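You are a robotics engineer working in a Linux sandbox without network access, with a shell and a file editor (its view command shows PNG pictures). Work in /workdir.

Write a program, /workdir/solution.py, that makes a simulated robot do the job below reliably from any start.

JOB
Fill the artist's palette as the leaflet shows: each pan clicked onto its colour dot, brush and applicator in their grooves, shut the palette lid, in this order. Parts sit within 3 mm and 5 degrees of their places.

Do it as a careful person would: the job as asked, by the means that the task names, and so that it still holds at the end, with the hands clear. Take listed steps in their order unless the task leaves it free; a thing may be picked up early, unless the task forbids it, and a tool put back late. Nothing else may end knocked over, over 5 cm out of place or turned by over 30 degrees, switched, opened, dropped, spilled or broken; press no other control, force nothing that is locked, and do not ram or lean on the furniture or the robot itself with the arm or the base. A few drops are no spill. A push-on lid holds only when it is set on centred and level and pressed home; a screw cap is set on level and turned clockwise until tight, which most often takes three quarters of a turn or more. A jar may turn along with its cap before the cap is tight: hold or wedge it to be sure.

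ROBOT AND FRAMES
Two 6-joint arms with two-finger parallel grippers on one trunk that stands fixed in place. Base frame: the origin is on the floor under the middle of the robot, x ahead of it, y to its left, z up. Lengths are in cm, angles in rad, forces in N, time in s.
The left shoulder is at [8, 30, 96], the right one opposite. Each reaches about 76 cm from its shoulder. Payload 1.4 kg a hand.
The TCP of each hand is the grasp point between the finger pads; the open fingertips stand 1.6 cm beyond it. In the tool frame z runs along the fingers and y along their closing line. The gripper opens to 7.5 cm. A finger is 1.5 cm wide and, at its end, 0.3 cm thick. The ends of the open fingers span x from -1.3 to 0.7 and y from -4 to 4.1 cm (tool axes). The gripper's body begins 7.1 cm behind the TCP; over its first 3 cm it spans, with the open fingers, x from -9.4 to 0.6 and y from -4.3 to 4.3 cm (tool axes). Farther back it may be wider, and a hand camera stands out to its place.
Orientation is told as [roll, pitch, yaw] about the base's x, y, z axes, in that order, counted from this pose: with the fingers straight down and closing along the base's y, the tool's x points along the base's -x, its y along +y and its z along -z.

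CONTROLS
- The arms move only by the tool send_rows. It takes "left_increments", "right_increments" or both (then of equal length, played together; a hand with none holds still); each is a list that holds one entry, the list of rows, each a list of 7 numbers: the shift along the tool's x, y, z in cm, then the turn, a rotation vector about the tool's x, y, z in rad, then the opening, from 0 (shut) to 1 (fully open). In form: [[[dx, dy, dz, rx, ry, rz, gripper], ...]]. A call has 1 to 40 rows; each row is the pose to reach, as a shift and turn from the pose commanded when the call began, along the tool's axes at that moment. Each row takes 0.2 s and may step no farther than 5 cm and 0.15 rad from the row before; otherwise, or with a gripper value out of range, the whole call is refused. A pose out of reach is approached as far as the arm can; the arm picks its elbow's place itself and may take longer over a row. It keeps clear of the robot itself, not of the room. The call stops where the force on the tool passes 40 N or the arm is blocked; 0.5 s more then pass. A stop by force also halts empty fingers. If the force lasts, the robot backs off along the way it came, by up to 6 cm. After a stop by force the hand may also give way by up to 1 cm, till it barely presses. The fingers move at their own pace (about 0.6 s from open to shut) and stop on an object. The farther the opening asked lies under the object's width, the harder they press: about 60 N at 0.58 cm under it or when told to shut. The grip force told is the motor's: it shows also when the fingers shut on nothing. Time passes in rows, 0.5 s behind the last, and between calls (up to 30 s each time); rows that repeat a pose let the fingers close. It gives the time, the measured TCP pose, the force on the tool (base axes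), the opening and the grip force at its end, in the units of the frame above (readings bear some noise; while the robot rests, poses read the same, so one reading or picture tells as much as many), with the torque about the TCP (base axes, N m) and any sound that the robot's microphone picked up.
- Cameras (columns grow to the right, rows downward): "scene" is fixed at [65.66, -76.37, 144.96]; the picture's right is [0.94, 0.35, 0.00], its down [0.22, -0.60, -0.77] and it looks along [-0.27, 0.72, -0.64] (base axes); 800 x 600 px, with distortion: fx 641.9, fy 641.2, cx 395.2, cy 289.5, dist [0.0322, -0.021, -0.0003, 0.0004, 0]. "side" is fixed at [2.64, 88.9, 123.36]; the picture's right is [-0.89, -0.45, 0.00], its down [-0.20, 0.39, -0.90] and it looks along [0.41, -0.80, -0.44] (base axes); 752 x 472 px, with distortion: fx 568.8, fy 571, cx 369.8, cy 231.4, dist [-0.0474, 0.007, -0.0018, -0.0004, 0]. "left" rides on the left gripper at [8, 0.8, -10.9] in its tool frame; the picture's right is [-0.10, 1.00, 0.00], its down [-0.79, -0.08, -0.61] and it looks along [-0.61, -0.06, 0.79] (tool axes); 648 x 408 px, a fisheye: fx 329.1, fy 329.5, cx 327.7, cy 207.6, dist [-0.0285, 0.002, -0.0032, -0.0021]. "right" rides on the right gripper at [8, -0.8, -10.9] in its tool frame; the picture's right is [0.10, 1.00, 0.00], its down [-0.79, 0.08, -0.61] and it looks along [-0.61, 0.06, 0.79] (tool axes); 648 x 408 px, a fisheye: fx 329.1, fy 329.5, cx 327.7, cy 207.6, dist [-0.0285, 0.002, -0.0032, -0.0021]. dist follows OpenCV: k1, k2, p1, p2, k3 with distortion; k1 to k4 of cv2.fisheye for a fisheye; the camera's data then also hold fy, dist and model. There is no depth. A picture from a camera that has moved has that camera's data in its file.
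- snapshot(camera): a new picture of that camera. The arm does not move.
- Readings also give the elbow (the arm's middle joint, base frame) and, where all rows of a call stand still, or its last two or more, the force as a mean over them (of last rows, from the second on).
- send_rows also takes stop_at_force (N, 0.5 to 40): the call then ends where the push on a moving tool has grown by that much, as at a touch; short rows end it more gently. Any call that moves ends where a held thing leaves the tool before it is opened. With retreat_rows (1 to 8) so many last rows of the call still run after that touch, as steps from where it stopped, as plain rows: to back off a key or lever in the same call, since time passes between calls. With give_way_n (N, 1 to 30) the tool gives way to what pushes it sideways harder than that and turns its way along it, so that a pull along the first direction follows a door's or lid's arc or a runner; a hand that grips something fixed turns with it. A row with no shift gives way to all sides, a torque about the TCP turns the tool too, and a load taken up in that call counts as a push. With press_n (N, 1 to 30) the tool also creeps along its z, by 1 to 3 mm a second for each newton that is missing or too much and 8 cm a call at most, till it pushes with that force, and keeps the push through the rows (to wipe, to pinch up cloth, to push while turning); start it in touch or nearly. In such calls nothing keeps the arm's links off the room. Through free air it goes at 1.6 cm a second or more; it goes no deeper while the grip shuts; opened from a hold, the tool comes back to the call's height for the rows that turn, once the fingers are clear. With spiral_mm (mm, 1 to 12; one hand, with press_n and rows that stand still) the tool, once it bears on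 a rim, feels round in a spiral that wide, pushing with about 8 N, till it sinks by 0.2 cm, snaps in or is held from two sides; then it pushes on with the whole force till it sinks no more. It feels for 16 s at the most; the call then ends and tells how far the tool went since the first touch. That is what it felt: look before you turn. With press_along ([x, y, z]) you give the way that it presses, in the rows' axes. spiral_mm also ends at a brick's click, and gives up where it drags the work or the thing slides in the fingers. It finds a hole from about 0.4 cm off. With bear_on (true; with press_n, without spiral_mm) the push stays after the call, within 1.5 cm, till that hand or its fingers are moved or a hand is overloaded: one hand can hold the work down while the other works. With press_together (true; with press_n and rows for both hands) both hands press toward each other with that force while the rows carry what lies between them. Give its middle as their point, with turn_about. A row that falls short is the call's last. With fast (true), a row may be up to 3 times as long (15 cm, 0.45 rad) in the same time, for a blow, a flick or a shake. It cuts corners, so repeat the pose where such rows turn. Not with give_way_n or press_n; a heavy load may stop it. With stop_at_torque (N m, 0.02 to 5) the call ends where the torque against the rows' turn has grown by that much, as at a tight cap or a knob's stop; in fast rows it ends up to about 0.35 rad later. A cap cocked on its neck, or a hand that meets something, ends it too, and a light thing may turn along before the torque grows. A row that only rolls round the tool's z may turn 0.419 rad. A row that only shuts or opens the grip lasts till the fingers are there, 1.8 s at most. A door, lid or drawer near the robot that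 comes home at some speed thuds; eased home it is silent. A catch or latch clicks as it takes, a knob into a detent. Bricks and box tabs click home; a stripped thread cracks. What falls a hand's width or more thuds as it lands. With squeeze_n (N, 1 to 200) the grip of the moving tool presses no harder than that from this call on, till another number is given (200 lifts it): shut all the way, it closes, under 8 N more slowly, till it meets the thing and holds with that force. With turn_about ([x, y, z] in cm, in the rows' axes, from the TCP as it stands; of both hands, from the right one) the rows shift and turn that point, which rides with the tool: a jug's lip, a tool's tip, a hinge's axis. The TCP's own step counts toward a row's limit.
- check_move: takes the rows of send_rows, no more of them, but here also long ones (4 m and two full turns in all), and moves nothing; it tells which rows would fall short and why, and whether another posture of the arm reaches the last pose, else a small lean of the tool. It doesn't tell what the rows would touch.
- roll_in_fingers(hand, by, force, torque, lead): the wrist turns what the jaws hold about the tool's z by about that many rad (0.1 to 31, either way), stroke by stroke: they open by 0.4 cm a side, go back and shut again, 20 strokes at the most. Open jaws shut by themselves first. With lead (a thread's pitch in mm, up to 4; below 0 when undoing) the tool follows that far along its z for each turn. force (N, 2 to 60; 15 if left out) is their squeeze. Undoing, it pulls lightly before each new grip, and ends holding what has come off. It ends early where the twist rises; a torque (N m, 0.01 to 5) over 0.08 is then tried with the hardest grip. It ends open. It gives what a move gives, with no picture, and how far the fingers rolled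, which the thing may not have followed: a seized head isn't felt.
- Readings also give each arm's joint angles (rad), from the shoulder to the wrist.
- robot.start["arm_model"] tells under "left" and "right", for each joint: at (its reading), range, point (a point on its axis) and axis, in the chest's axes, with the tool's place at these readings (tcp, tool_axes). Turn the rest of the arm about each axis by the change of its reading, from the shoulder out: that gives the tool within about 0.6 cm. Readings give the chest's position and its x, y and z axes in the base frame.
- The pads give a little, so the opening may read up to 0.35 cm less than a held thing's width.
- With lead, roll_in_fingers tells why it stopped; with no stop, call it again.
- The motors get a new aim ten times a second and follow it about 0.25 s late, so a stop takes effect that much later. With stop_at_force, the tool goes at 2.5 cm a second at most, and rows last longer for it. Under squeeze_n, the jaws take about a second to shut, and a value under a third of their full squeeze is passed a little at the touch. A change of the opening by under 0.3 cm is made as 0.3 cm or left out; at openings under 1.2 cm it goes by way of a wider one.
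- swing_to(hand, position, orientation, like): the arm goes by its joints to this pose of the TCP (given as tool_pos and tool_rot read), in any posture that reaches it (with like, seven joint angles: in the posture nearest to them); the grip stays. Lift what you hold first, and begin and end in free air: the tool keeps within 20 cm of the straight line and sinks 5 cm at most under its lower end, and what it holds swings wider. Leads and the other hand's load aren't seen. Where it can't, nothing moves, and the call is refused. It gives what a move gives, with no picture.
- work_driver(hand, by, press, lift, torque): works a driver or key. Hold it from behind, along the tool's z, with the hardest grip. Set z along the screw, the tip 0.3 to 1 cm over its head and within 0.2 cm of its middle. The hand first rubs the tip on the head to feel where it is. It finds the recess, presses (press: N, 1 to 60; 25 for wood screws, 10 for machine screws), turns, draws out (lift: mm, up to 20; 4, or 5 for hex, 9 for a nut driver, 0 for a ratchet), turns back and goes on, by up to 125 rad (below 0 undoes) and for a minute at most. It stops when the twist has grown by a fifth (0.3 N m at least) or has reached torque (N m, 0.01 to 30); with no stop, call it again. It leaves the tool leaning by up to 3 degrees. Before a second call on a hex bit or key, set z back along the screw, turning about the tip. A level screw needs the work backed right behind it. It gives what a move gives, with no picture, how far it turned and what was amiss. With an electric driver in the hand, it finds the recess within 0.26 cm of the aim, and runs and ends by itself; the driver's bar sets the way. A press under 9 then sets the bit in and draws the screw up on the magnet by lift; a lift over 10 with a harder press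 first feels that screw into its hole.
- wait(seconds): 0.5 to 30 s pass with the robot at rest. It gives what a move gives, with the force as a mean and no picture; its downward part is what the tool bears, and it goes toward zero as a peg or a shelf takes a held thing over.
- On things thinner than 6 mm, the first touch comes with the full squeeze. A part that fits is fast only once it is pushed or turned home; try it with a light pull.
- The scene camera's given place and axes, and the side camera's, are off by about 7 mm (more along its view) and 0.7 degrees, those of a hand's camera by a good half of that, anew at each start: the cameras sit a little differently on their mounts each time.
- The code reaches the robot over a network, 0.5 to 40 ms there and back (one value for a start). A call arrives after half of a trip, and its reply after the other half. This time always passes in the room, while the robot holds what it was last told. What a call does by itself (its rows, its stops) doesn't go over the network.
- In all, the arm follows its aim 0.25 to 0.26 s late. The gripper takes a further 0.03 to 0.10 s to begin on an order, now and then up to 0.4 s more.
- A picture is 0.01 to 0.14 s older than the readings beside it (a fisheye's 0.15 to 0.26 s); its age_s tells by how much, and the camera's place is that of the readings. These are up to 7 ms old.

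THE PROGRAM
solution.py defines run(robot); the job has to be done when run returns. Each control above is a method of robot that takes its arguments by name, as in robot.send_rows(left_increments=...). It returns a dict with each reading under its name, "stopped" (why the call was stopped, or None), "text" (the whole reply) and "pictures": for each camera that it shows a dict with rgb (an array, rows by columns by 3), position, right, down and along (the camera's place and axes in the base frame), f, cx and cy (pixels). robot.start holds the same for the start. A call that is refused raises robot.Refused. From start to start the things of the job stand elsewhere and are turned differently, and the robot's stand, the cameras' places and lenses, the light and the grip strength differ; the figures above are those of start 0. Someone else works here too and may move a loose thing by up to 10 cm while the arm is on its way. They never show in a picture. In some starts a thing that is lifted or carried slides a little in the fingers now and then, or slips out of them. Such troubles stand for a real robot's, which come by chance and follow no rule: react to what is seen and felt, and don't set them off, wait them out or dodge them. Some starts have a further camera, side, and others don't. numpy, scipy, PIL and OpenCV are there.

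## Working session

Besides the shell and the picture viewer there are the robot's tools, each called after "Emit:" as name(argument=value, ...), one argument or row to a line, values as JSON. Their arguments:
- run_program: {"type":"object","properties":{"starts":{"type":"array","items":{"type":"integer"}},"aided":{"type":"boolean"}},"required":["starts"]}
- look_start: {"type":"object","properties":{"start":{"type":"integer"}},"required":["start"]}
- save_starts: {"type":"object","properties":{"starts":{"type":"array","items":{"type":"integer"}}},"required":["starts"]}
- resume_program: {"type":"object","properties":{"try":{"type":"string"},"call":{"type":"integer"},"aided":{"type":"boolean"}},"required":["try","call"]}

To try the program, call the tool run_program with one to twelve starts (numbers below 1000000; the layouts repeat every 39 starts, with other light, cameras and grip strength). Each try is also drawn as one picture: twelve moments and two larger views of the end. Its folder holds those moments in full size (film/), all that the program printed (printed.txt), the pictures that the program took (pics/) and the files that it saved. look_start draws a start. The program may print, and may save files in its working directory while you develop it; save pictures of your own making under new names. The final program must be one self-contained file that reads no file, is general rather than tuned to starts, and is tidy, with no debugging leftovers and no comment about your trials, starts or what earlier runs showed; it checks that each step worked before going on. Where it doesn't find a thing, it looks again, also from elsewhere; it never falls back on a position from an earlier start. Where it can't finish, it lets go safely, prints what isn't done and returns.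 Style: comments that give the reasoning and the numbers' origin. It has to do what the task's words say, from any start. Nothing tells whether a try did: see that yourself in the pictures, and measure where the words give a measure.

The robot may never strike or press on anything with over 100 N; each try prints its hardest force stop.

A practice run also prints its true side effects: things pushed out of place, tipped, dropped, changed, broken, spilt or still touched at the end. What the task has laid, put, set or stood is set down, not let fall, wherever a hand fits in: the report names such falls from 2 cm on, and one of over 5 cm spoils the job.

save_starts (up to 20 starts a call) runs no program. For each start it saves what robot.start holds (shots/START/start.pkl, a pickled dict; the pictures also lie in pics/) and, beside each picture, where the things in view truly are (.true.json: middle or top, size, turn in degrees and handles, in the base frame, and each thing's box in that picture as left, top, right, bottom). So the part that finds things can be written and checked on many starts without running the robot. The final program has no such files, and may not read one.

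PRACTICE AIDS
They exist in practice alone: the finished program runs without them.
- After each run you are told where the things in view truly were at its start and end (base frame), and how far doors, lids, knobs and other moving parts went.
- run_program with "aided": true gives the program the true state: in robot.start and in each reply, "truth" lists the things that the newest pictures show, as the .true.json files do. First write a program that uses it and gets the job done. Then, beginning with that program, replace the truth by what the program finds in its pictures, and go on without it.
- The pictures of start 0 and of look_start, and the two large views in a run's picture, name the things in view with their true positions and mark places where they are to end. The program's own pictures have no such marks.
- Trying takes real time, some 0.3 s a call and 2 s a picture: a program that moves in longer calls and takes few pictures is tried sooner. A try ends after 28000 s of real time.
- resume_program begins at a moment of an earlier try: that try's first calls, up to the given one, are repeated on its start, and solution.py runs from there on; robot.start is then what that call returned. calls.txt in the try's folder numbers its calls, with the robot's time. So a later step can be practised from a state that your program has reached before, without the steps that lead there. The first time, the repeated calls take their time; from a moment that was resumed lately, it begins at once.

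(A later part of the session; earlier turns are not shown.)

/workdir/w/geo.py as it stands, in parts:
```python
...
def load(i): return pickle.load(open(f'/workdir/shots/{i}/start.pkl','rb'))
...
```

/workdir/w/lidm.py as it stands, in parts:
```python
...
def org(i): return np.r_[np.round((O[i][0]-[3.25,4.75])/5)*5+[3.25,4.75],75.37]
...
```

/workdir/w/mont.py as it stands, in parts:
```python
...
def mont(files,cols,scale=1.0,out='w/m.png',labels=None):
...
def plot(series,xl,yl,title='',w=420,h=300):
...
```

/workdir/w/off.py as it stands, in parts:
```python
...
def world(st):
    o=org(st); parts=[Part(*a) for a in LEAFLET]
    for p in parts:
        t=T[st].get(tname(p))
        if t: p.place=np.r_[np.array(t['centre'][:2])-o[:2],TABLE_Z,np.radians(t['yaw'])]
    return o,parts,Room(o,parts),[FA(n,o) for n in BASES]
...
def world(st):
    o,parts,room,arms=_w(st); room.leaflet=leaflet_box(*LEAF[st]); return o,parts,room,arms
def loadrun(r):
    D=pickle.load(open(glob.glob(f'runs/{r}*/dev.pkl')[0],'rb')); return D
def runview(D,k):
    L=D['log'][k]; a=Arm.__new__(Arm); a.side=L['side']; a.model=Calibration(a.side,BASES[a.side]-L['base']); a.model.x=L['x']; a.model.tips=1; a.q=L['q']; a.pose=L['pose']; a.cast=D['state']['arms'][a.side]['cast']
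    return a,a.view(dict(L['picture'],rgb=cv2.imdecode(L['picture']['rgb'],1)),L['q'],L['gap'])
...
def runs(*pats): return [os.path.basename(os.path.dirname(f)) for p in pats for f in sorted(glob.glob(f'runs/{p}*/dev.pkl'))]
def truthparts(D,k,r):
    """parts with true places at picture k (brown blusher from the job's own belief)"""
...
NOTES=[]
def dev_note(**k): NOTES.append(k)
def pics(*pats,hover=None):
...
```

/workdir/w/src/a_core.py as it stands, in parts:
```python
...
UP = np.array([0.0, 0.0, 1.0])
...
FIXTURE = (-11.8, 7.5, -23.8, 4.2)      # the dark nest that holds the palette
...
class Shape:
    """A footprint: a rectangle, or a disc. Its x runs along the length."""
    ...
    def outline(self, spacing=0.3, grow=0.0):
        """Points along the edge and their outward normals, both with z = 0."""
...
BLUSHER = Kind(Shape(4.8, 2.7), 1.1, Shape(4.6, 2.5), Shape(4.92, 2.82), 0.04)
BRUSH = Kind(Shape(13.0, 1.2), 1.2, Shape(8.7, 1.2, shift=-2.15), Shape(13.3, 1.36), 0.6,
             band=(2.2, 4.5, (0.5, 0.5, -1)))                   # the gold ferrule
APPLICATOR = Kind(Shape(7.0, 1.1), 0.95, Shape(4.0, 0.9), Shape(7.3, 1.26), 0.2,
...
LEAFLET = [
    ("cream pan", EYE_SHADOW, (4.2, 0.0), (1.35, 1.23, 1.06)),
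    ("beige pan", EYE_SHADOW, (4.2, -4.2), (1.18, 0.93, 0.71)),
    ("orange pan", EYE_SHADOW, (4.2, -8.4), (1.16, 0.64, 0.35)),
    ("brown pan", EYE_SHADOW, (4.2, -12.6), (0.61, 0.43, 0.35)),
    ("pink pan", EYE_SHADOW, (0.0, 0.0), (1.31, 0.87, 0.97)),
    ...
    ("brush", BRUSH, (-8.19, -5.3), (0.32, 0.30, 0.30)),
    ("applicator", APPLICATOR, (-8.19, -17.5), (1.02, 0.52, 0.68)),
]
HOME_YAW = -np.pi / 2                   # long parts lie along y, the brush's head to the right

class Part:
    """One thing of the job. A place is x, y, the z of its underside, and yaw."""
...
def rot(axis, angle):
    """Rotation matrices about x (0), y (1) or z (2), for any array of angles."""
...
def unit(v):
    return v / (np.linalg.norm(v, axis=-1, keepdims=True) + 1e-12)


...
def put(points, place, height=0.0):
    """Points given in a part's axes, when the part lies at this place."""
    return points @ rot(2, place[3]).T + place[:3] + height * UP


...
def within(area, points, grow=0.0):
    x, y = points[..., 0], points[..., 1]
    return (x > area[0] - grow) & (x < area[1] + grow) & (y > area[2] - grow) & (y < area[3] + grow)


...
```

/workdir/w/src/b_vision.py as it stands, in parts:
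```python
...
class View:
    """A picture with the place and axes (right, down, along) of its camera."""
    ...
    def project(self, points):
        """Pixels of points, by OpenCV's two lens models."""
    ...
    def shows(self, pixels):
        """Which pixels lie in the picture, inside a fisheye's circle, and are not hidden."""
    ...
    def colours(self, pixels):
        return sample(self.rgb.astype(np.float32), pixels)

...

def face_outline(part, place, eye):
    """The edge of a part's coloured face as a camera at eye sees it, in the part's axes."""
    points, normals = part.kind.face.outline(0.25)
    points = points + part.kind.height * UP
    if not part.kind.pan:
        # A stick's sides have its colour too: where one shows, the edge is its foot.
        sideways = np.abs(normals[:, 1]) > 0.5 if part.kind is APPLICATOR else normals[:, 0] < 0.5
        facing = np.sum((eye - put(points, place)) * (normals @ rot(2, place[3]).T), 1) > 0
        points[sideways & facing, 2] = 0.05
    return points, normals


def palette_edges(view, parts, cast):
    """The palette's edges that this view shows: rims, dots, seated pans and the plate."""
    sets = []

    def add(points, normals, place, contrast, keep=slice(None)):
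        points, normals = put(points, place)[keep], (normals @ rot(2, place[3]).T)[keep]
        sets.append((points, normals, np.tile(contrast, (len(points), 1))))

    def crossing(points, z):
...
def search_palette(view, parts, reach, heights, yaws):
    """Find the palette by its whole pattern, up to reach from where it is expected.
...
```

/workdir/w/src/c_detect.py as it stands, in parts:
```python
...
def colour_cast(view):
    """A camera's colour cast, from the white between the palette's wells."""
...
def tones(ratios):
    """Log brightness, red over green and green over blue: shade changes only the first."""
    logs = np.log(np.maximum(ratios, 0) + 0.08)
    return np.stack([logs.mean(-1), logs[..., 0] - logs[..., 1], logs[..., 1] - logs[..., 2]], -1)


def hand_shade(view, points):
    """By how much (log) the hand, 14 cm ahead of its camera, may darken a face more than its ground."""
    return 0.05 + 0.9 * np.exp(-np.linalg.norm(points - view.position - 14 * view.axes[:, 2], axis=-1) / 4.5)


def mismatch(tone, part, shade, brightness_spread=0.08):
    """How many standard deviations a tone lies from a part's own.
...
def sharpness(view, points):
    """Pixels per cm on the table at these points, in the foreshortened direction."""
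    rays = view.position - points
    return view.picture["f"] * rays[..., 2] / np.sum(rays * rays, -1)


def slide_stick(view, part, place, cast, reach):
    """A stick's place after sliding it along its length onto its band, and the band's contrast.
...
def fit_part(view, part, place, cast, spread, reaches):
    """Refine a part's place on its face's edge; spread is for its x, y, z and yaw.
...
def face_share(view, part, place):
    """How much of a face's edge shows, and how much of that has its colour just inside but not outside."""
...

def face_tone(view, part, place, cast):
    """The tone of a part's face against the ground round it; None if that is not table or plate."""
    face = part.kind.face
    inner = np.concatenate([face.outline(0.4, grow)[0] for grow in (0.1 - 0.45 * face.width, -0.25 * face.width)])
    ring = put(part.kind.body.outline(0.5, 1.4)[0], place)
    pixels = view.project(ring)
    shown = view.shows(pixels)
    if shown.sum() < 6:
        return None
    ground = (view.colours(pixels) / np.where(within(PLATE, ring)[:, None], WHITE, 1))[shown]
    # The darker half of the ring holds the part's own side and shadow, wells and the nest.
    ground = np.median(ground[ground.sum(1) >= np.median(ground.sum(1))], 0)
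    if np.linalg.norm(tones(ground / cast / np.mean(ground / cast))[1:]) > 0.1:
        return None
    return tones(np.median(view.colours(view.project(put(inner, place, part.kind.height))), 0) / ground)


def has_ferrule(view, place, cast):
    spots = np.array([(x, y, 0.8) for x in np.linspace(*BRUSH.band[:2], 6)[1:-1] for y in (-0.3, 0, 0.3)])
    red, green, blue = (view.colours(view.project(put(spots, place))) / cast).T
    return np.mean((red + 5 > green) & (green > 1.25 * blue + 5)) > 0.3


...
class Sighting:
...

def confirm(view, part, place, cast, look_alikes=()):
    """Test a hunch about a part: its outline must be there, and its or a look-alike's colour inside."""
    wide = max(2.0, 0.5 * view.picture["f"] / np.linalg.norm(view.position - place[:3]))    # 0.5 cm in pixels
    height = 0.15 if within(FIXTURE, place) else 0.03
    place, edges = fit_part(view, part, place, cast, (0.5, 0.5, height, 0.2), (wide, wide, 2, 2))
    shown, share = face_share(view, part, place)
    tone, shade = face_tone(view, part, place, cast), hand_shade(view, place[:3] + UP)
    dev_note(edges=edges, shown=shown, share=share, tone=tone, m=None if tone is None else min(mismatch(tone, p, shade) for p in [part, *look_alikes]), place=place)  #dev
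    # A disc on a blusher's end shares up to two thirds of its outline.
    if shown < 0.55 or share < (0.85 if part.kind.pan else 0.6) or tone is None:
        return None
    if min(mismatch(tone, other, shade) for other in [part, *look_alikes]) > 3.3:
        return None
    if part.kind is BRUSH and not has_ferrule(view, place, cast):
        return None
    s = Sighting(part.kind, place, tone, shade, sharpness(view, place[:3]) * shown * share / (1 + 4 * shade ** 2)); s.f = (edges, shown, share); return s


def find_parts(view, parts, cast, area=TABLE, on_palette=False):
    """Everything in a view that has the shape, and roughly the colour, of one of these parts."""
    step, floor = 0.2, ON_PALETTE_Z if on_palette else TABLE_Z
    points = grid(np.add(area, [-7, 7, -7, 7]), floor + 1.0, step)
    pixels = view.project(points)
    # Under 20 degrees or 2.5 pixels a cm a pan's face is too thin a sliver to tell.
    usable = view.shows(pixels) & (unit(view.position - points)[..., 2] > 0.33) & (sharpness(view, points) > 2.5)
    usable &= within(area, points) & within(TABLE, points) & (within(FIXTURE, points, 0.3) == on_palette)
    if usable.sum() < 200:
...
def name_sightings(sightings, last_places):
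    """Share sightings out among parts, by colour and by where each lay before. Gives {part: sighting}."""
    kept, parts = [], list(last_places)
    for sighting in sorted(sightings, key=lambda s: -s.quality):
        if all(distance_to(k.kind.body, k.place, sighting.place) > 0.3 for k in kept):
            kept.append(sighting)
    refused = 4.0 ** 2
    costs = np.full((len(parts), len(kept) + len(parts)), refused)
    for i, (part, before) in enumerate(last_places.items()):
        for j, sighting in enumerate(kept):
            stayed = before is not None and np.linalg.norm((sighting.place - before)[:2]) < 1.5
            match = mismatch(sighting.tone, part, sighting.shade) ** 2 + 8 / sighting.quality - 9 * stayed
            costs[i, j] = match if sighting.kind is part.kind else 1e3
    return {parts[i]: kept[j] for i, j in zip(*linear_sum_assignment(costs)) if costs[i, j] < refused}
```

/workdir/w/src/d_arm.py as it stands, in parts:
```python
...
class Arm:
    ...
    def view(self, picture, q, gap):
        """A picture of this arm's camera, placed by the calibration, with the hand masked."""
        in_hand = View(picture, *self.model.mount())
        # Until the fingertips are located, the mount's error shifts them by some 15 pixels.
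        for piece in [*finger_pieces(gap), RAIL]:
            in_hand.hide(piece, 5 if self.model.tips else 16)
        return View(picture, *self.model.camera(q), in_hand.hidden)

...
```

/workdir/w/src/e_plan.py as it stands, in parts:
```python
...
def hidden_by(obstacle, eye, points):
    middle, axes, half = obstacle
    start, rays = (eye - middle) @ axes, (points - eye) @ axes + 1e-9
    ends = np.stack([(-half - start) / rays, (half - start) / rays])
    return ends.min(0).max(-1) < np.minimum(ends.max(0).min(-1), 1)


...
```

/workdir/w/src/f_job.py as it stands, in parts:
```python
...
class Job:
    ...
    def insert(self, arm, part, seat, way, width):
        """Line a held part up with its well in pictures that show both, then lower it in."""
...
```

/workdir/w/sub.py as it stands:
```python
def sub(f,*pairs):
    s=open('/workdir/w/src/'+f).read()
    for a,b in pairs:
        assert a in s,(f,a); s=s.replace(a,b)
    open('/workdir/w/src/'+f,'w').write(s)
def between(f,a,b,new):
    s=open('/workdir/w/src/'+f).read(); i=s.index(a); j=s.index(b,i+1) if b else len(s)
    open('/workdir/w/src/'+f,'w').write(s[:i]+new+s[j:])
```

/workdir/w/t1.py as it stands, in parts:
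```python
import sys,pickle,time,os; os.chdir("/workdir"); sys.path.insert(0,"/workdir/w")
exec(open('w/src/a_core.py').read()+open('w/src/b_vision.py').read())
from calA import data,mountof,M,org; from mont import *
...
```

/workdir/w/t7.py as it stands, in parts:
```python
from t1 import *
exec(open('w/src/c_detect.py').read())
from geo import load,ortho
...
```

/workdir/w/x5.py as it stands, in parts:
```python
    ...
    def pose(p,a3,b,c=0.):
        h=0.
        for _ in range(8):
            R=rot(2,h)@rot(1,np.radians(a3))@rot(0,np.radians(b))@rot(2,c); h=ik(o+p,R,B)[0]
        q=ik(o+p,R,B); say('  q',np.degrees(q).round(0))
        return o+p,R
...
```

View /workdir/w/m.png

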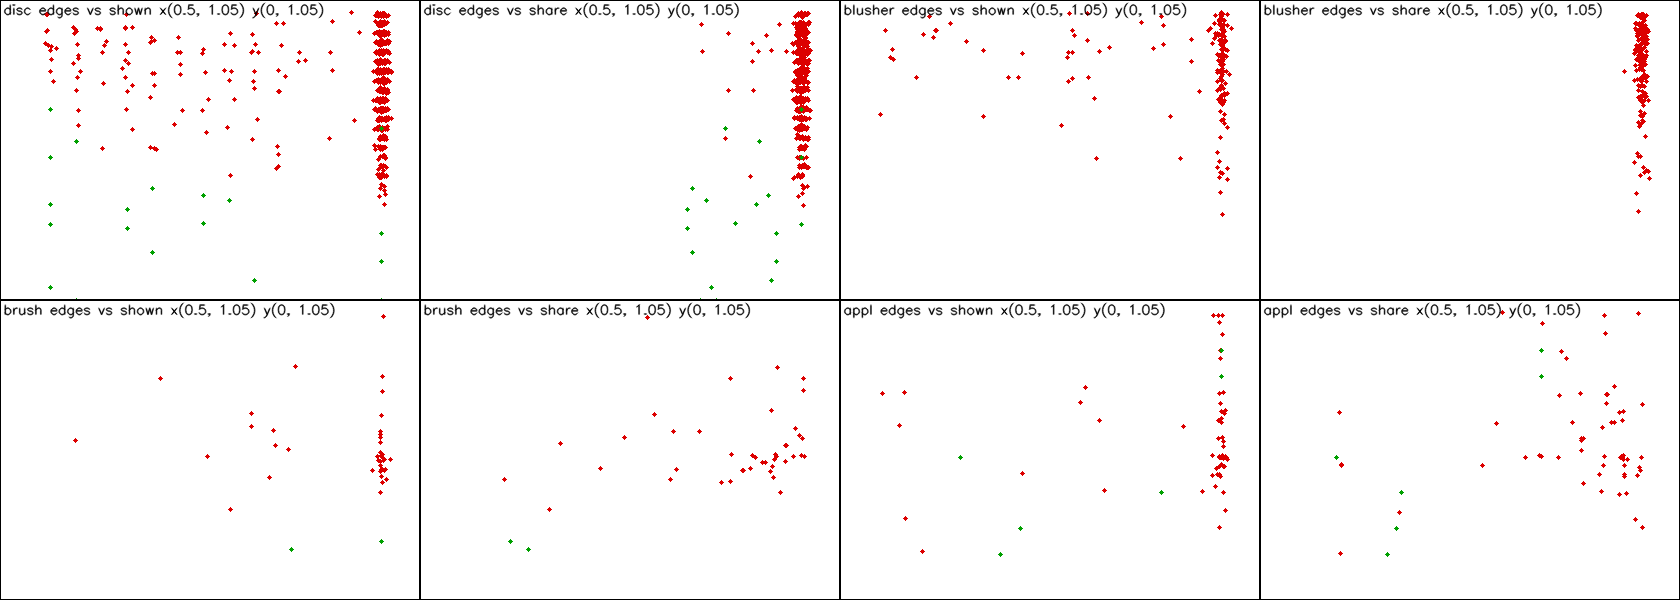

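```bash
cd /workdir; cat > w/ed.py <<'E'
from sub import *
between('b_vision.py','def face_outline','def palette_edges','''def face_outline(part, place, eye):
    """The edge of a part's coloured face as a camera at eye sees it, in the part's axes."""
    points, normals = part.kind.face.outline(0.25)
    points = points + part.kind.height * UP
    if not part.kind.pan:
        # A stick's sides have its colour too, so its outline is where the sight grazes its rounded edges.
        _, y, z = (eye - place[:3]) @ rot(2, place[3])
        grazed = normals[:, 1:2] * unit(np.array([0, z, -y]))
        flat = part.kind.face.width / 2 - STICK_ROUNDING
        sides = points * [1, 0, 0.5] + STICK_ROUNDING * grazed + flat * np.clip(8 * grazed, -1, 1)
        points = np.where(normals[:, 1:2] != 0, sides, points - 0.1 * UP)
    return points, normals


''')
sub('a_core.py',('HOME_YAW = -np.pi / 2 ','STICK_ROUNDING = 0.3\nHOME_YAW = -np.pi / 2 '))
E
cd w; python ed.py; cd ..; cat > w/q6.py <<'E'
import off
from off import *
import dataclasses
C=[]
for r,D,k,L in pics('013'):
    a,v=runview(D,k)
    for p in truthparts(D,k,r)[15:]:
        top=put(p.kind.face.outline(.5)[0],p.place,1)
        if p.place[2]<-1.2 and v.shows(v.project(top)).mean()>.7 and sharpness(v,top).min()>4 and not hidden_by(D['state']['leaflet'],v.position,top).any(): C.append((v,p,a.cast,L.get('hover')))
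for nm,ws in (('brush',(1.1,1.2,1.3)),('applicator',(.9,1.0,1.1))):
  for w in ws:
    for rr in (.15,.3,.45):
        off.STICK_ROUNDING=rr; E=[]
        for v,p,c,h in C:
            if p.name!=nm: continue
            p.kind=dataclasses.replace(p.kind,face=dataclasses.replace(p.kind.face,width=w))
            pl,e=fit_part(v,p,p.place,c,(.5,.5,.03,.2),(5,5,2,2)); d=(pl-p.place); E.append((e,*face_share(v,p,pl)[1:],*np.abs(d[:3]@rot(2,pl[3]))[:2],abs(d[3])*57))
        print(nm,w,rr,len(E),np.mean(E,0))
E
python w/q6.py
```

```text
brush 1.1 0.15 25 [0.85 0.86 0.18 0.05 0.24]
brush 1.1 0.3 25 [0.76 0.85 0.18 0.05 0.31]
brush 1.1 0.45 25 [0.63 0.81 0.18 0.08 0.59]
brush 1.2 0.15 25 [0.59 0.84 0.18 0.06 0.63]
brush 1.2 0.3 25 [0.82 0.87 0.18 0.05 0.29]
brush 1.2 0.45 25 [0.81 0.85 0.18 0.06 0.26]
brush 1.3 0.15 25 [0.5  0.83 0.2  0.1  1.03]
brush 1.3 0.3 25 [0.52 0.84 0.18 0.07 0.43]
brush 1.3 0.45 25 [0.65 0.87 0.18 0.04 0.52]
applicator 0.9 0.15 36 [0.68 0.92 0.07 0.06 0.54]
applicator 0.9 0.3 36 [0.74 0.93 0.07 0.07 0.51]
applicator 0.9 0.45 36 [0.72 0.94 0.07 0.09 0.45]
applicator 1.0 0.15 36 [0.48 0.91 0.07 0.07 0.81]
applicator 1.0 0.3 36 [0.53 0.93 0.07 0.06 0.7 ]
applicator 1.0 0.45 36 [0.62 0.93 0.07 0.06 0.74]
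applicator 1.1 0.15 36 [0.44 0.74 0.07 0.12 0.99]
applicator 1.1 0.3 36 [0.44 0.9  0.07 0.08 1.2 ]
applicator 1.1 0.45 36 [0.45 0.94 0.07 0.07 0.71]
```

```bash
cd /workdir; cat > w/q6.py <<'E'
from off import *
E=[]
for r in runs('013'):
    D=loadrun(r)
    for k,L in enumerate(D['log']):
        if k<12 or (k<24 and L['side']=='right'): L['x']=D['state']['arms'][L['side']]['x']
        if len(D['log'])<20: continue
        a,v=runview(D,k)
        for p in truthparts(D,k,r)[15:]:
            top=put(np.array([[p.kind.band[0],0,0],[p.kind.band[1],0,0]]),p.place,1)
            near=np.linalg.norm(top[0]-v.position)<22
            if (near or v.shows(v.project(top)).all()) and sharpness(v,top).min()>5 and not hidden_by(D['state']['leaflet'],v.position,top).any():
                pl,c=slide_stick(v,p,p.place,a.cast,2.0); e=unit(v.position-top[0])@rot(2,p.place[3])
                if p.place[2]>-1.2 and not L['load']: continue
                E.append((p.kind is BRUSH,bool(L['load']) and p.place[2]>-1.2,e[0],((pl-p.place)[:3]@rot(2,pl[3]))[0],c))
E=np.array(E,float)
mont([plot([(E[s,2],E[s,j]) for s in ((E[:,0]==b)&(E[:,1]==0),(E[:,0]==b)&(E[:,1]==1))],(-1,1),yl,t) for b,t in ((1,'brush'),(0,'appl')) for j,yl in ((3,(-.6,.6)),(4,(0,80)))],4)
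E
python w/q6.py
```

```text
(no output)
```

View /workdir/w/m.png

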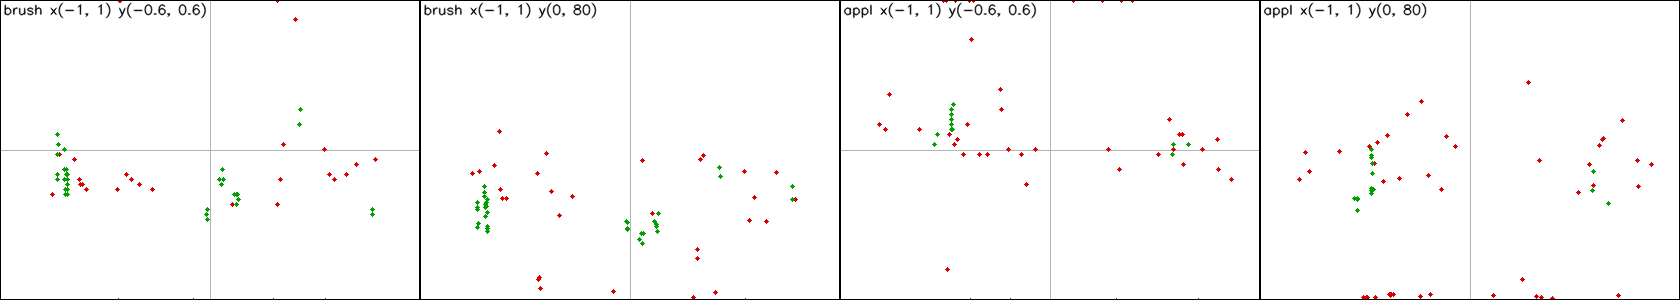

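```bash
cd /workdir; cat > w/ed.py <<'E'
from sub import *
sub('a_core.py',('Shape(8.7, 1.2, shift=-2.15)','Shape(8.6, 1.2, shift=-2.2)'),('band=(2.2, 4.5,','band=(2.08, 4.38,'))
between('c_detect.py','def confirm','def find_parts','''def confirm(view, part, place, cast, look_alikes=(), expected=False):
    """Test a hunch about a part: its outline must be there, and its or a look-alike's colour inside.

    Less will do where the part is expected, for the hand may hide and shade it there.
    """
    wide = max(2.0, 0.6 * view.picture["f"] / np.linalg.norm(view.position - place[:3]))    # 0.6 cm in pixels
    height = 0.15 if within(FIXTURE, place) else 0.03
    place, edges = fit_part(view, part, place, cast, (0.5, 0.5, height, 0.2), (wide, wide, 3, 2, 2))
    shown, share = face_share(view, part, place)
    tone, shade = face_tone(view, part, place, cast), hand_shade(view, place[:3] + UP)
    dev_note(edges=edges, shown=shown, share=share, tone=tone, m=None if tone is None else min(mismatch(tone, p, shade) for p in [part, *look_alikes]), place=place)  #dev
    # A disc on a half hidden blusher's end comes to 0.9 of the share with 0.6 shown.
    least_shown, least_share = (0.4, 0.45) if expected else (0.72, 0.92 if part.kind.pan else 0.7)
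    if shown < least_shown or share < least_share or edges < 0.37 or tone is None:
        return None
    if min(mismatch(tone, other, shade) for other in [part, *look_alikes]) > 3.3:
        return None
    if part.kind is BRUSH and not has_ferrule(view, place, cast):
        return None
    return Sighting(part.kind, place, tone, shade, sharpness(view, place[:3]) * shown * share / (1 + 4 * shade ** 2))


''')
E
cd w; python ed.py; cd ..; cat > w/q7.py <<'E'
from off import *
rng=np.random.default_rng(0); n=0; bad=0; fa=0; E=[]
for r,D,k,L in pics(*sys.argv[1:],hover=True):
    a,v=runview(D,k); p=[p for p in truthparts(D,k,r) if p.name==L['hover']][0]
    if p.place[2]>-1.2 or np.hypot(*(p.place-a.pose[:4])[:2])>1.5: continue
    s=confirm(v,p,p.place+rng.normal(0,1,4)*[.2,.2,0,.03],a.cast,expected=True); n+=1; N=NOTES[-1]
    if s is None: print('MISS',r,k,p.name,{x:np.round(N[x],2) for x in ('edges','shown','share','m') if N[x] is not None})
    else: E.append((N['edges'],N['shown'],N['share'],N['m'],np.hypot(*(s.place-p.place)[:2])))
    for d in (1.2,2,4):
        t=rng.uniform(0,7); s=confirm(v,p,p.place+[d*np.cos(t),d*np.sin(t),0,0],a.cast,expected=True); N=NOTES[-1]
        if s and np.hypot(*(s.place-p.place)[:2])>.35: print('FALSE',r,k,p.name,d,(s.place-p.place),{x:np.round(N[x],2) for x in ('edges','shown','share','m')})
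print(n,np.percentile(E,[0,5,50,95,100],axis=0))
E
python w/q7.py 013
```

```text
MISS 013_start42 32 blue pan {'edges': np.float64(0.0), 'shown': np.float64(1.0), 'share': np.float64(0.5), 'm': np.float64(8.84)}
MISS 013_start47 34 pink blusher {'edges': np.float64(0.66), 'shown': np.float64(1.0), 'share': np.float64(0.66)}
85 [[0.4  0.79 0.54 0.05 0.02]
 [0.47 1.   0.92 0.14 0.03]
 [0.77 1.   1.   0.5  0.1 ]
 [0.93 1.   1.   1.78 0.23]
 [1.   1.   1.   3.01 0.3 ]]
```

```bash
cd /workdir; cat > w/q1.py <<'E'
from off import *
ims=[];lab=[]
for a in sys.argv[1:]:
    r,k=a.split(':'); D=loadrun(r); ims.append(runview(D,int(k))[1].rgb[...,::-1]); lab.append(a)
mont(ims,min(3,len(ims)),labels=lab)
E
python w/q1.py 013_start42:32 013_start47:34; grep -n -B3 -A2 "picture 32" runs/013_start42/dev.txt
```

```text
129-~  picture 31 t=287 real=188
130-  hover teal pan moved [-0.02 -0.06 -0.01  0.  ] share 0.73 1.00
131-~  settle err [-0.04  0.01 -0.01 -0.06] lag [ 0.33  0.55 -0.05 -0.16  0.24  0.21]
132:~  picture 32 t=294 real=193
133-  hover blue pan moved [0. 0. 0. 0.] share 0.00 0.50
134-~  settle err [-0.14 -0.02 -0.13 -0.2 ] lag [ 0.18  0.1   0.37 -0.48  0.41  0.27]
```

View /workdir/w/m.png

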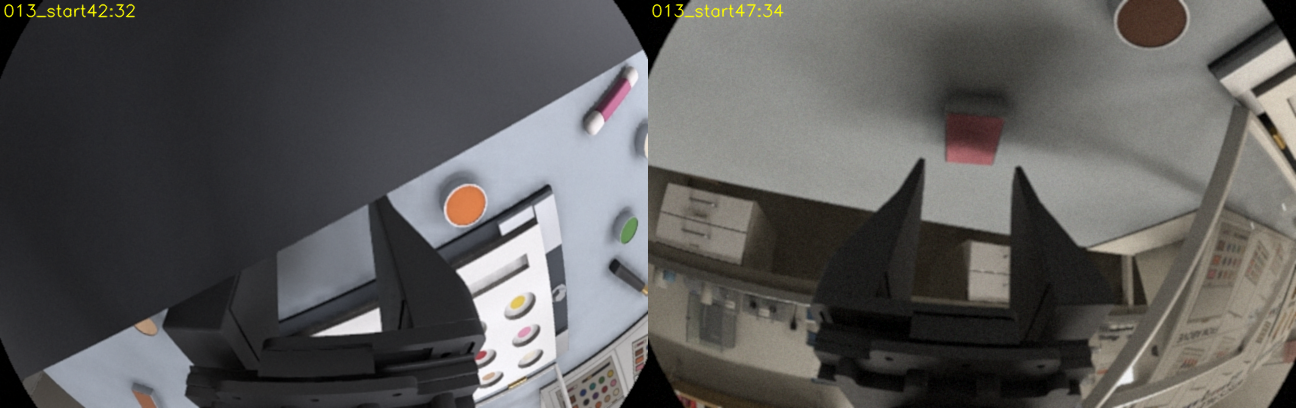

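```bash
cd /workdir; cat w/p4.py; cat w/p1.py; cat w/lidm.py | head -30; ls shots | head -50 | tr '\n' ' '
```

```text
from off import *
Y,Tl,Rl=np.meshgrid(np.radians(np.arange(-120,121,10)),np.radians(np.arange(0,70,5)),np.radians(np.arange(-135,136,15)),indexing='ij')
for st in range(39):
    o,parts,room,arms=world(st)
    for p in parts:
        if p.place is None: continue
        def ok(lid):
            room.lid=np.radians(lid); r=''
            for a in arms:
                c=room.grips(a,p,p.place)[1].min(1)
                if np.isfinite(c).any(): r+=f'{a.side[0].upper()}{np.degrees(TILTS[np.isfinite(c)][0]):.0f}'
            if not r:
              for a in arms:
                P=np.stack([0*Y+p.place[0]-.5*np.cos(Y),0*Y+p.place[1]-.5*np.sin(Y),0*Y+.2,Y,Tl,Rl],-1); c=np.minimum(room.clearance(a,P,0,p),room.clearance(a,raised(P,1.2),0,p))
                if c.max()>0: i=np.unravel_index(c.argmax(),c.shape); r+=f'{a.side[0]}{(c>0).sum()}:{c.max():.1f}'
            room.lid=LID_OPEN; return r or '-'
        if ok(130)[0] not in 'LR': print(st,p.name,p.place[:2].round(1),f'r{[int(np.linalg.norm(p.place[:2]-a.model.base[:2])) for a in arms]}',' '.join(f'{l}={ok(l)}' for l in (130,100,85,70,55)),flush=True)
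from off import *
from calA import mountof
for n in BASES: print(np.abs(Calibration(n,0).mount()[1]-mountof(n)[1]).max())
for st in range(39):
    o,parts,room,arms=world(st); txt=''; t0=time.time(); tl=[]
    for p in parts:
        if p.place is not None:
            for k in range(3):
                leg=room.next_leg(arms,p)
                if leg is None: txt+=f' NONE({p.name} {p.place[:2].round()} r{min(np.linalg.norm(p.place[:2]-a.model.base[:2]) for a in arms):.0f})'; break
                arm,pick,place,pose=leg
                if place is p.home: tl.append(int(round(np.degrees(pose[4])))); break
                txt+=f' relay{np.degrees(pose[4]):.0f}'; p.place=place
        p.place=p.home; p.done=True
    print(st,o[:2],f'{time.time()-t0:.0f}s tilt max {max(tl)} med {np.median(tl):.0f}',txt,flush=True)
import sys; sys.path.insert(0,'w')
from geo import *; from mont import *
O=pickle.load(open('w/palpos.pkl','rb'))
def org(i): return np.r_[np.round((O[i][0]-[3.25,4.75])/5)*5+[3.25,4.75],75.37]
def draw(c,lines,k=3,box=None):
    im=cv2.resize(c['rgb'][...,::-1],None,fx=k,fy=k,interpolation=cv2.INTER_CUBIC)
    allp=[]
    for L in lines:
        L=np.array(L,float); P=np.concatenate([np.linspace(a,b,8) for a,b in zip(L[:-1],L[1:])]); u=(proj(c,P)+.5)*k-.5; allp.append(u)
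        cv2.polylines(im,[(u*16).astype(np.int32)],False,(0,0,255),1,cv2.LINE_AA,4)
    u=np.concatenate(allp); a=np.maximum(u.min(0)-40,0).astype(int); b=(u.max(0)+40).astype(int)
    return im[a[1]:b[1],a[0]:b[0]]
if __name__=='__main__':
    ims=[]
    for i,n in ((0,'scene'),(0,'side'),(33,'scene'),(31,'scene'),(20,'scene'),(30,'scene')):
        o=org(i); a=np.radians(115); u=np.array([-np.cos(a),0,np.sin(a)]); w=np.array([np.sin(a),0,np.cos(a)]); h=o+[7.3,0,0.1]
        w=np.array([np.sin(a),0,np.cos(a)])
        L=[[h+u*s+w*t+[0,y,0] for s,y in ((.25,2.7),(17.85,2.7),(17.85,-22.3),(.25,-22.3),(.25,2.7))] for t in (0,1.0)]
        L.append([o+[x,y,0] for x,y in ((7.05,2.7),(-10.55,2.7),(-10.55,-22.3),(7.05,-22.3),(7.05,2.7))])
        ims.append(draw(O[i][1][n],L))
    mont(ims,3,1,'w/m0.png')
0 1 10 11 12 13 14 15 16 17 18 19 2 20 21 22 23 24 25 26 27 28 29 3 30 31 32 33 34 35 36 37 38 39 4 5 6 7 8 9 
```

```bash
cd /workdir; cat > w/ed.py <<'E'
from sub import *
sub('c_detect.py',
('''def face_tone(view, part, place, cast):
    """The tone of a part's face against the ground round it; None if that is not table or plate."""''','''def face_tone(view, part, place, cast):
    """The tone of a part's face against the ground round it, and how far that ground is from grey."""'''),
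('''    if shown.sum() < 6:
        return None
    ground = (view''','''    if shown.sum() < 6:
        return np.zeros(3), np.inf
    ground = (view'''),
('''    if np.linalg.norm(tones(ground / cast / np.mean(ground / cast))[1:]) > 0.1:
        return None
    return tones(np.median(view.colours(view.project(put(inner, place, part.kind.height))), 0) / ground)''',
'''    face = np.median(view.colours(view.project(put(inner, place, part.kind.height))), 0)
    return tones(face / ground), np.linalg.norm(tones(ground / cast / np.mean(ground / cast))[1:])'''),
('''    tone, shade = face_tone(view, part, place, cast), hand_shade(view, place[:3] + UP)
''','''    tone, tint = face_tone(view, part, place, cast)
    shade = hand_shade(view, place[:3] + UP)
'''),
('''    least_shown, least_share = (0.4, 0.45) if expected else (0.72, 0.92 if part.kind.pan else 0.7)
    if shown < least_shown or share < least_share or edges < 0.37 or tone is None:
        return None
    if min(mismatch(tone, other, shade) for other in [part, *look_alikes]) > 3.3:''','''    least_shown, least_share = (0.4, 0.45) if expected else (0.72, 0.92 if part.kind.pan else 0.7)
    if shown < least_shown or share < least_share or edges < 0.35 or tint > (0.25 if expected else 0.1):
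        return None
    if min(mismatch(tone, other, shade) for other in [part, *look_alikes]) > (4.5 if expected else 3.3):'''),
('''    for sighting in sorted(sightings, key=lambda s: -s.quality):''','''    for sighting in sorted(sightings, key=lambda s: (s.kind is not BLUSHER, -s.quality)):'''))
E
cd w; python ed.py; cd ..; python w/q7.py 013; time python w/p4.py
```

```text
MISS 013_start42 32 blue pan {'edges': np.float64(0.0), 'shown': np.float64(1.0), 'share': np.float64(0.5), 'm': np.float64(8.84)}
MISS 013_start47 34 pink blusher {'edges': np.float64(0.66), 'shown': np.float64(1.0), 'share': np.float64(0.66), 'm': np.float64(4.8)}
85 [[0.4  0.79 0.54 0.05 0.02]
 [0.47 1.   0.92 0.14 0.03]
 [0.77 1.   1.   0.5  0.1 ]
 [0.93 1.   1.   1.78 0.23]
 [1.   1.   1.   3.01 0.3 ]]
2 beige pan [ 14.2 -22.8] r[78, 62] 130=r148:1.3 100=r131:1.3 85=R48 70=R36 55=R36
6 black pan [11.3 -2.8] r[61, 72] 130=- 100=- 85=- 70=l3:0.5 55=l20:1.0
10 green pan [17.5 -5.4] r[60, 64] 130=- 100=- 85=l22:1.2r9:0.8 70=l106:1.4r79:1.4 55=R45
11 blue pan [16.3 -6.4] r[64, 79] 130=- 100=- 85=- 70=l16:0.9 55=l85:1.4
11 pink blusher [ 13. -26.] r[67, 66] 130=l108:1.3r454:1.4 100=l32:1.3r330:1.4 85=l16:1.3r274:1.3 70=l10:1.1r238:1.3 55=R48
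11 applicator [ 7.  12.1] r[54, 86] 130=l1701:1.5 100=l1399:1.5 85=l1186:1.5 70=l1083:1.5 55=l1093:1.5
19 applicator [11.5  9.6] r[58, 80] 130=l1098:1.4 100=l752:1.4 85=l643:1.4 70=l626:1.4 55=l695:1.4
21 brown pan [ 19.4 -22.6] r[68, 60] 130=r214:1.3 100=R30 85=R30 70=R30 55=R30
21 yellow pan [ 15.5 -15. ] r[60, 60] 130=- 100=r24:1.2 85=L39R33 70=L39R30 55=L39R30
22 orange blusher [ 15.6 -20.6] r[68, 62] 130=r31:0.9 100=r87:1.3 85=r117:1.3 70=R36 55=R36
23 orange blusher [ 21.7 -22.2] r[64, 67] 130=r106:1.3 100=l1:0.2r123:1.3 85=l69:1.4r191:1.3 70=l222:1.4r271:1.3 55=l388:1.4r334:1.3
24 pink pan [ 15.2 -22.6] r[61, 59] 130=r276:1.3 100=l1:0.0r288:1.4 85=L45R27 70=L45R27 55=L39R27
26 purple pan [ 21.  -22.6] r[78, 71] 130=r17:1.2 100=r7:0.4 85=r17:1.0 70=r42:1.3 55=r65:1.3
26 yellow pan [ 19.2 -14.4] r[72, 73] 130=- 100=- 85=- 70=r1:0.1 55=r4:0.4
27 purple pan [ 20.  -15.8] r[65, 73] 130=- 100=- 85=- 70=l57:1.4r2:0.2 55=l139:1.4r11:1.2
28 yellow pan [ 13.5 -23.8] r[72, 64] 130=r304:1.3 100=r217:1.4 85=R48 70=R42 55=R39
29 pink blusher [ 21. -26.] r[79, 70] 130=r88:1.3 100=r51:1.2 85=r81:1.3 70=r107:1.3 55=r139:1.3
29 orange blusher [ 20.2 -32.8] r[82, 68] 130=r295:1.3 100=r308:1.3 85=r330:1.3 70=r344:1.3 55=r362:1.3
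34 purple pan [ 20.2 -15.4] r[62, 66] 130=- 100=r9:1.0 85=R48 70=L39R45 55=L39R45
36 purple pan [ 13.  -21.4] r[73, 63] 130=r16:0.3 100=r66:1.2 85=r77:1.3 70=R51 55=R36
real	1m20.820s
user	1m17.043s
sys	0m3.947s
```

```bash
cd /workdir; ls runs/010_start9/pics runs/009_start9/pics runs/008_start9/pics | tr '\n' ' '; cat w/x8.py | head -60
```

```text
runs/008_start9/pics: 000_left.json 000_left.png 000_right.json 000_right.png 000_scene.json 000_scene.png 000_side.json 000_side.png 058_left.json 058_left.png 063_left.json 063_left.png 066_left.json 066_left.png 069_left.json 069_left.png 073_left.json 073_left.png 076_left.json 076_left.png 077_scene.json 077_scene.png 079_left.json 079_left.png 081_left.json 081_left.png 082_scene.json 082_scene.png 084_left.json 084_left.png 088_left.json 088_left.png 091_left.json 091_left.png 094_left.json 094_left.png 099_left.json 099_left.png 102_left.json 102_left.png 103_scene.json 103_scene.png 105_left.json 105_left.png 107_left.json 107_left.png 108_scene.json 108_scene.png 110_left.json 110_left.png 114_left.json 114_left.png 117_left.json 117_left.png 120_left.json 120_left.png 123_left.json 123_left.png 126_left.json 126_left.png 127_scene.json 127_scene.png 129_left.json 129_left.png 131_left.json 131_left.png 132_scene.json 132_scene.png  runs/009_start9/pics: 137_scene.json 137_scene.png 140_scene.json 140_scene.png 143_scene.json 143_scene.png 146_scene.json 146_scene.png 149_scene.json 149_scene.png 151_scene.json 151_scene.png 152_left.json 152_left.png 156_scene.json 156_scene.png 159_scene.json 159_scene.png 162_scene.json 162_scene.png 165_scene.json 165_scene.png 168_scene.json 168_scene.png 170_scene.json 170_scene.png 171_left.json 171_left.png 175_scene.json 175_scene.png 178_scene.json 178_scene.png 181_scene.json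 181_scene.png 184_scene.json 184_scene.png 187_scene.json 187_scene.png 189_scene.json 189_scene.png 190_left.json 190_left.png  runs/010_start9/pics: 000_left.json 000_left.png 000_right.json 000_right.png 000_scene.json 000_scene.png 000_side.json 000_side.png def run(robot):
    B=BASE['left']; L=Arm(robot,'left'); rng=np.random.default_rng(0)
    def rows(ps,R,hold):
        rr=[[*map(float,L.cR.T@(p-L.cp)),0,0,0,.5] for p in ps]; rr+=[rr[-1]]*hold
        rep=robot.send_rows(left_increments=[rr]); L.cp=ps[-1].copy(); L.rep=rep; return L.p-L.cp
    for P,R in (([38,15,84],att(0.)),([57,20,84],att(-.2,.45))):
        P=np.array(P,float); L.go(P+[0,0,2],R,g=.5)
        for name,v,n in (('diag slow',[0,.8,1.2],6),('diag fast',[0,.8,1.2],2),('vert slow',[0,0,1.2],6),('dither',None,0)):
            E=[];D=[];W=[]
            for k in range(8):
                T=P+np.r_[rng.uniform(-.2,.2,2),0]
                if v is None:
                    q=ik(T,R,B); ps=[]; rr=[]
                    for i,a in enumerate(np.linspace(1,0,12)):
                        p2,R2=fk(q+np.radians([.6,.8,-.8,.8,.7,.7])*a*(-1)**i,B)
                        rr+=[[*map(float,L.cR.T@(p2-L.cp)),*map(float,Rot.from_matrix(L.cR.T@R2).as_rotvec()),.5]]*2
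                    L.rep=robot.send_rows(left_increments=[rr]); L.cp=T.copy(); e=L.p-T
                else:
                    v=np.array(v); e=rows([T+v]*3+[T+v*(1-i/n) for i in range(1,n+1)],R,2)
                E.append(e); L.rep=robot.wait(seconds=.5); W.append(L.p-L.cp-e)
                D.append(rows([T-[0,0,.2*i] for i in (1,2,3)],R,2)-e)
            say(name,'err mean',np.mean(E,0).round(2),'sd',np.std(E,0).round(3),'| wait rms',np.sqrt(np.mean(np.square(W),0)).round(3),'| descent mean',np.mean(D,0).round(2),'sd',np.std(D,0).round(3))
```

```bash
cd /workdir; python - <<'E'
import sys; sys.path.insert(0,'w')
from mont import *
d='runs/009_start9/pics/'
ims=[cv2.resize(cv2.imread(d+f'{n}_scene.png')[100:400,300:700],None,fx=1.6,fy=1.6,interpolation=cv2.INTER_CUBIC) for n in (151,170,189)]+[cv2.imread(d+f'{n}_left.png') for n in (152,171,190)]
mont(ims,3)
E
```

```text
(no output)
```

View /workdir/w/m.png

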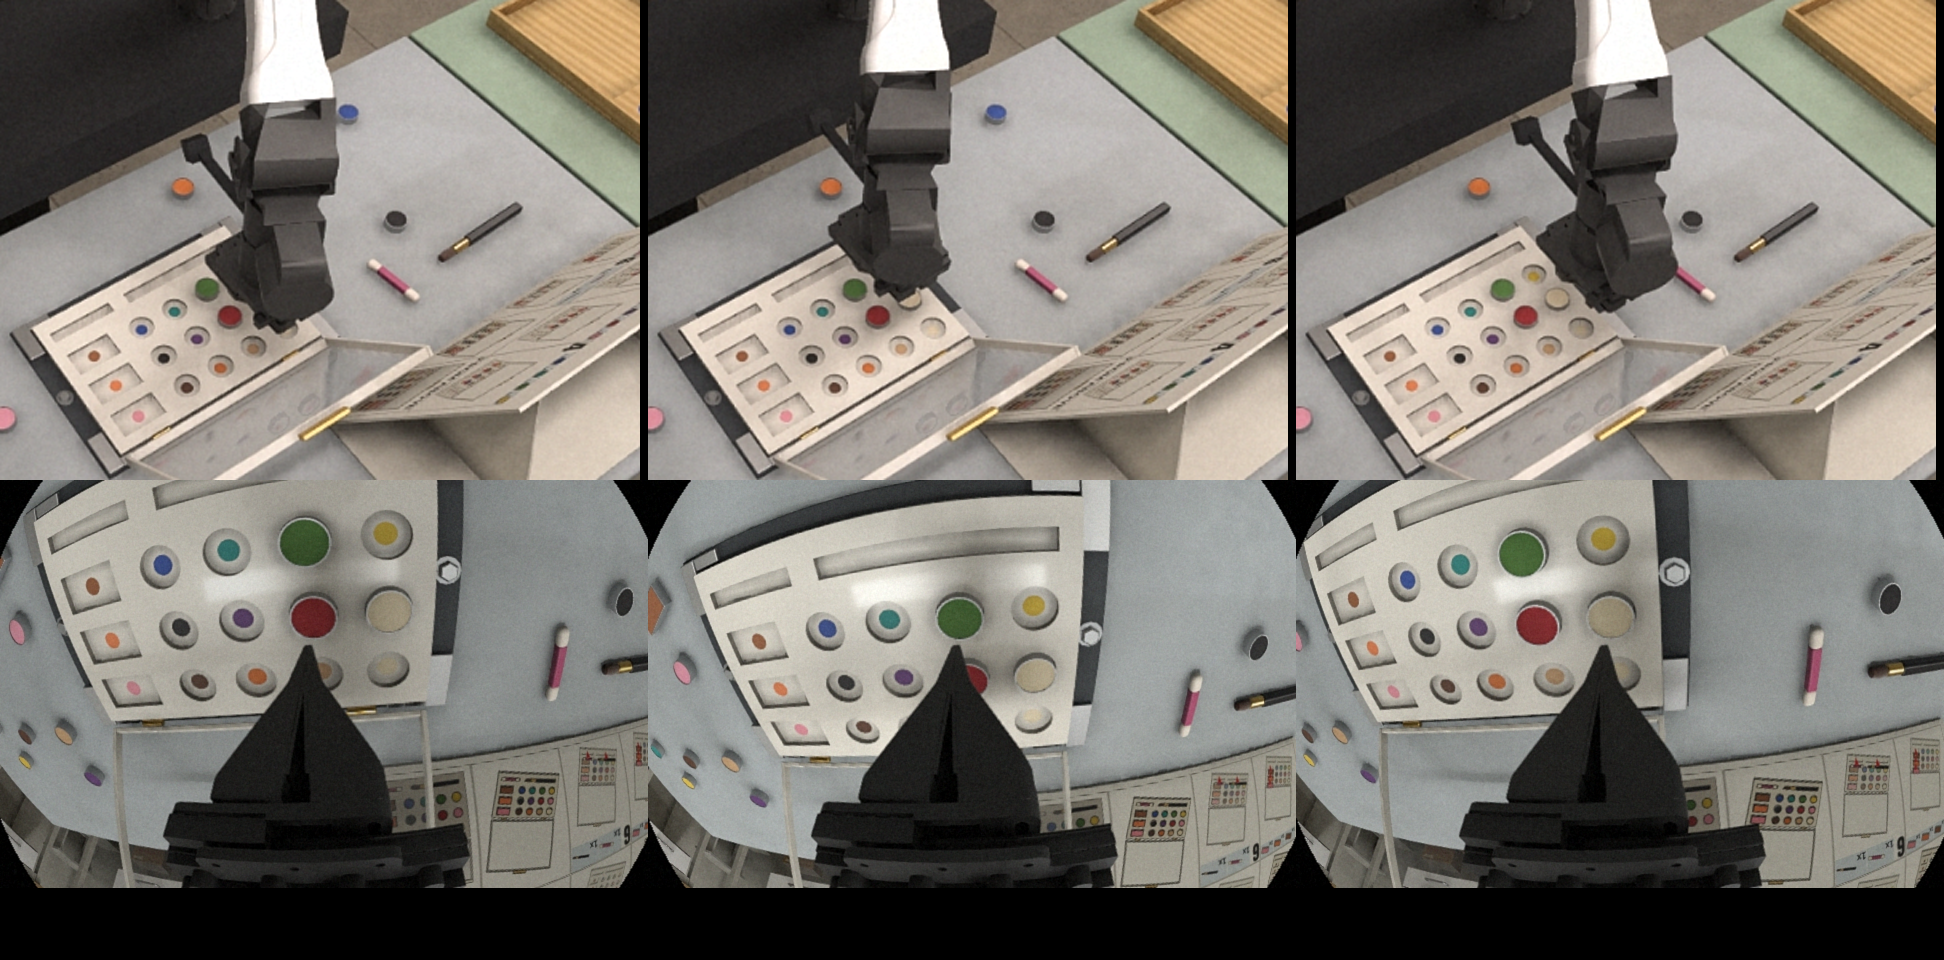

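```bash
cd /workdir; cat > w/q8.py <<'E'
from off import *
from multiprocessing import Pool
def job(st):
    S=pickle.load(open(f'shots/{st}/start.pkl','rb')); o=org(st); parts=[Part(*a) for a in LEAFLET]; out=[]
    _,P,_,_=world(st)
    for n in ('scene','side'):
        if n not in S['pictures']: continue
        pic=S['pictures'][n]; axes=Rotation.from_matrix(np.stack([pic[k] for k in ('right','down','along')],1)).as_matrix()
        v=View(pic,pic['position']-o,axes); v,sc=search_palette(v,parts,5,[0],[0])
        if sc<.5: continue
        for s in find_parts(v,parts[12:15],colour_cast(v),(-24,36,-65,-20)):
            if all(p.place is None or np.hypot(*(p.place-s.place)[:2])>2.5 for p in P): out.append((s.quality,s.place))
    return max(out,key=lambda x:x[0])[1] if out else None
if __name__=='__main__':
    B=Pool(2).map(job,range(39)); pickle.dump(B,open('w/BB.pkl','wb'))
    print('; '.join(f"{i}:{None if b is None else b[:2].round()}" for i,b in enumerate(B)))
E
python w/q8.py
```

```text
0:[ 19. -23.]; 1:[-14. -35.]; 2:[-15. -31.]; 3:[ -7. -38.]; 4:[  9. -49.]; 5:[  1. -41.]; 6:[ -7. -38.]; 7:[ -7. -36.]; 8:[ -9. -41.]; 9:[-10. -31.]; 10:[  9. -43.]; 11:[ -7. -32.]; 12:[ 14. -40.]; 13:[ 21. -20.]; 14:[ 16. -53.]; 15:[  4. -45.]; 16:[-20. -25.]; 17:None; 18:None; 19:[ 16. -46.]; 20:[ -4. -37.]; 21:[  2. -42.]; 22:[ -4. -39.]; 23:[ -7. -42.]; 24:[ 10. -53.]; 25:[-11. -46.]; 26:[ 11. -54.]; 27:None; 28:None; 29:[ -7. -41.]; 30:[-18. -31.]; 31:[ -8. -48.]; 32:[  1. -56.]; 33:[ -9. -36.]; 34:[-17. -29.]; 35:[ -1. -41.]; 36:[  9. -47.]; 37:[ -8. -55.]; 38:[-12. -32.]
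```

```bash
cd /workdir; python - <<'E'
import sys; sys.path.insert(0,'w')
from mont import *
mont([cv2.imread(f'shots/{i}/pics/000_scene.png') if __import__('os').path.exists(f'shots/{i}/pics/000_scene.png') else None for i in (17,18,27,28)],2,labels=[17,18,27,28])
E
ls shots/17 shots/17/pics
```

```text
shots/17:
pics
start.pkl

shots/17/pics:
000_left.json
000_left.png
000_left.true.json
000_right.json
000_right.png
000_right.true.json
000_scene.json
000_scene.png
000_scene.true.json
000_side.json
000_side.png
000_side.true.json
```

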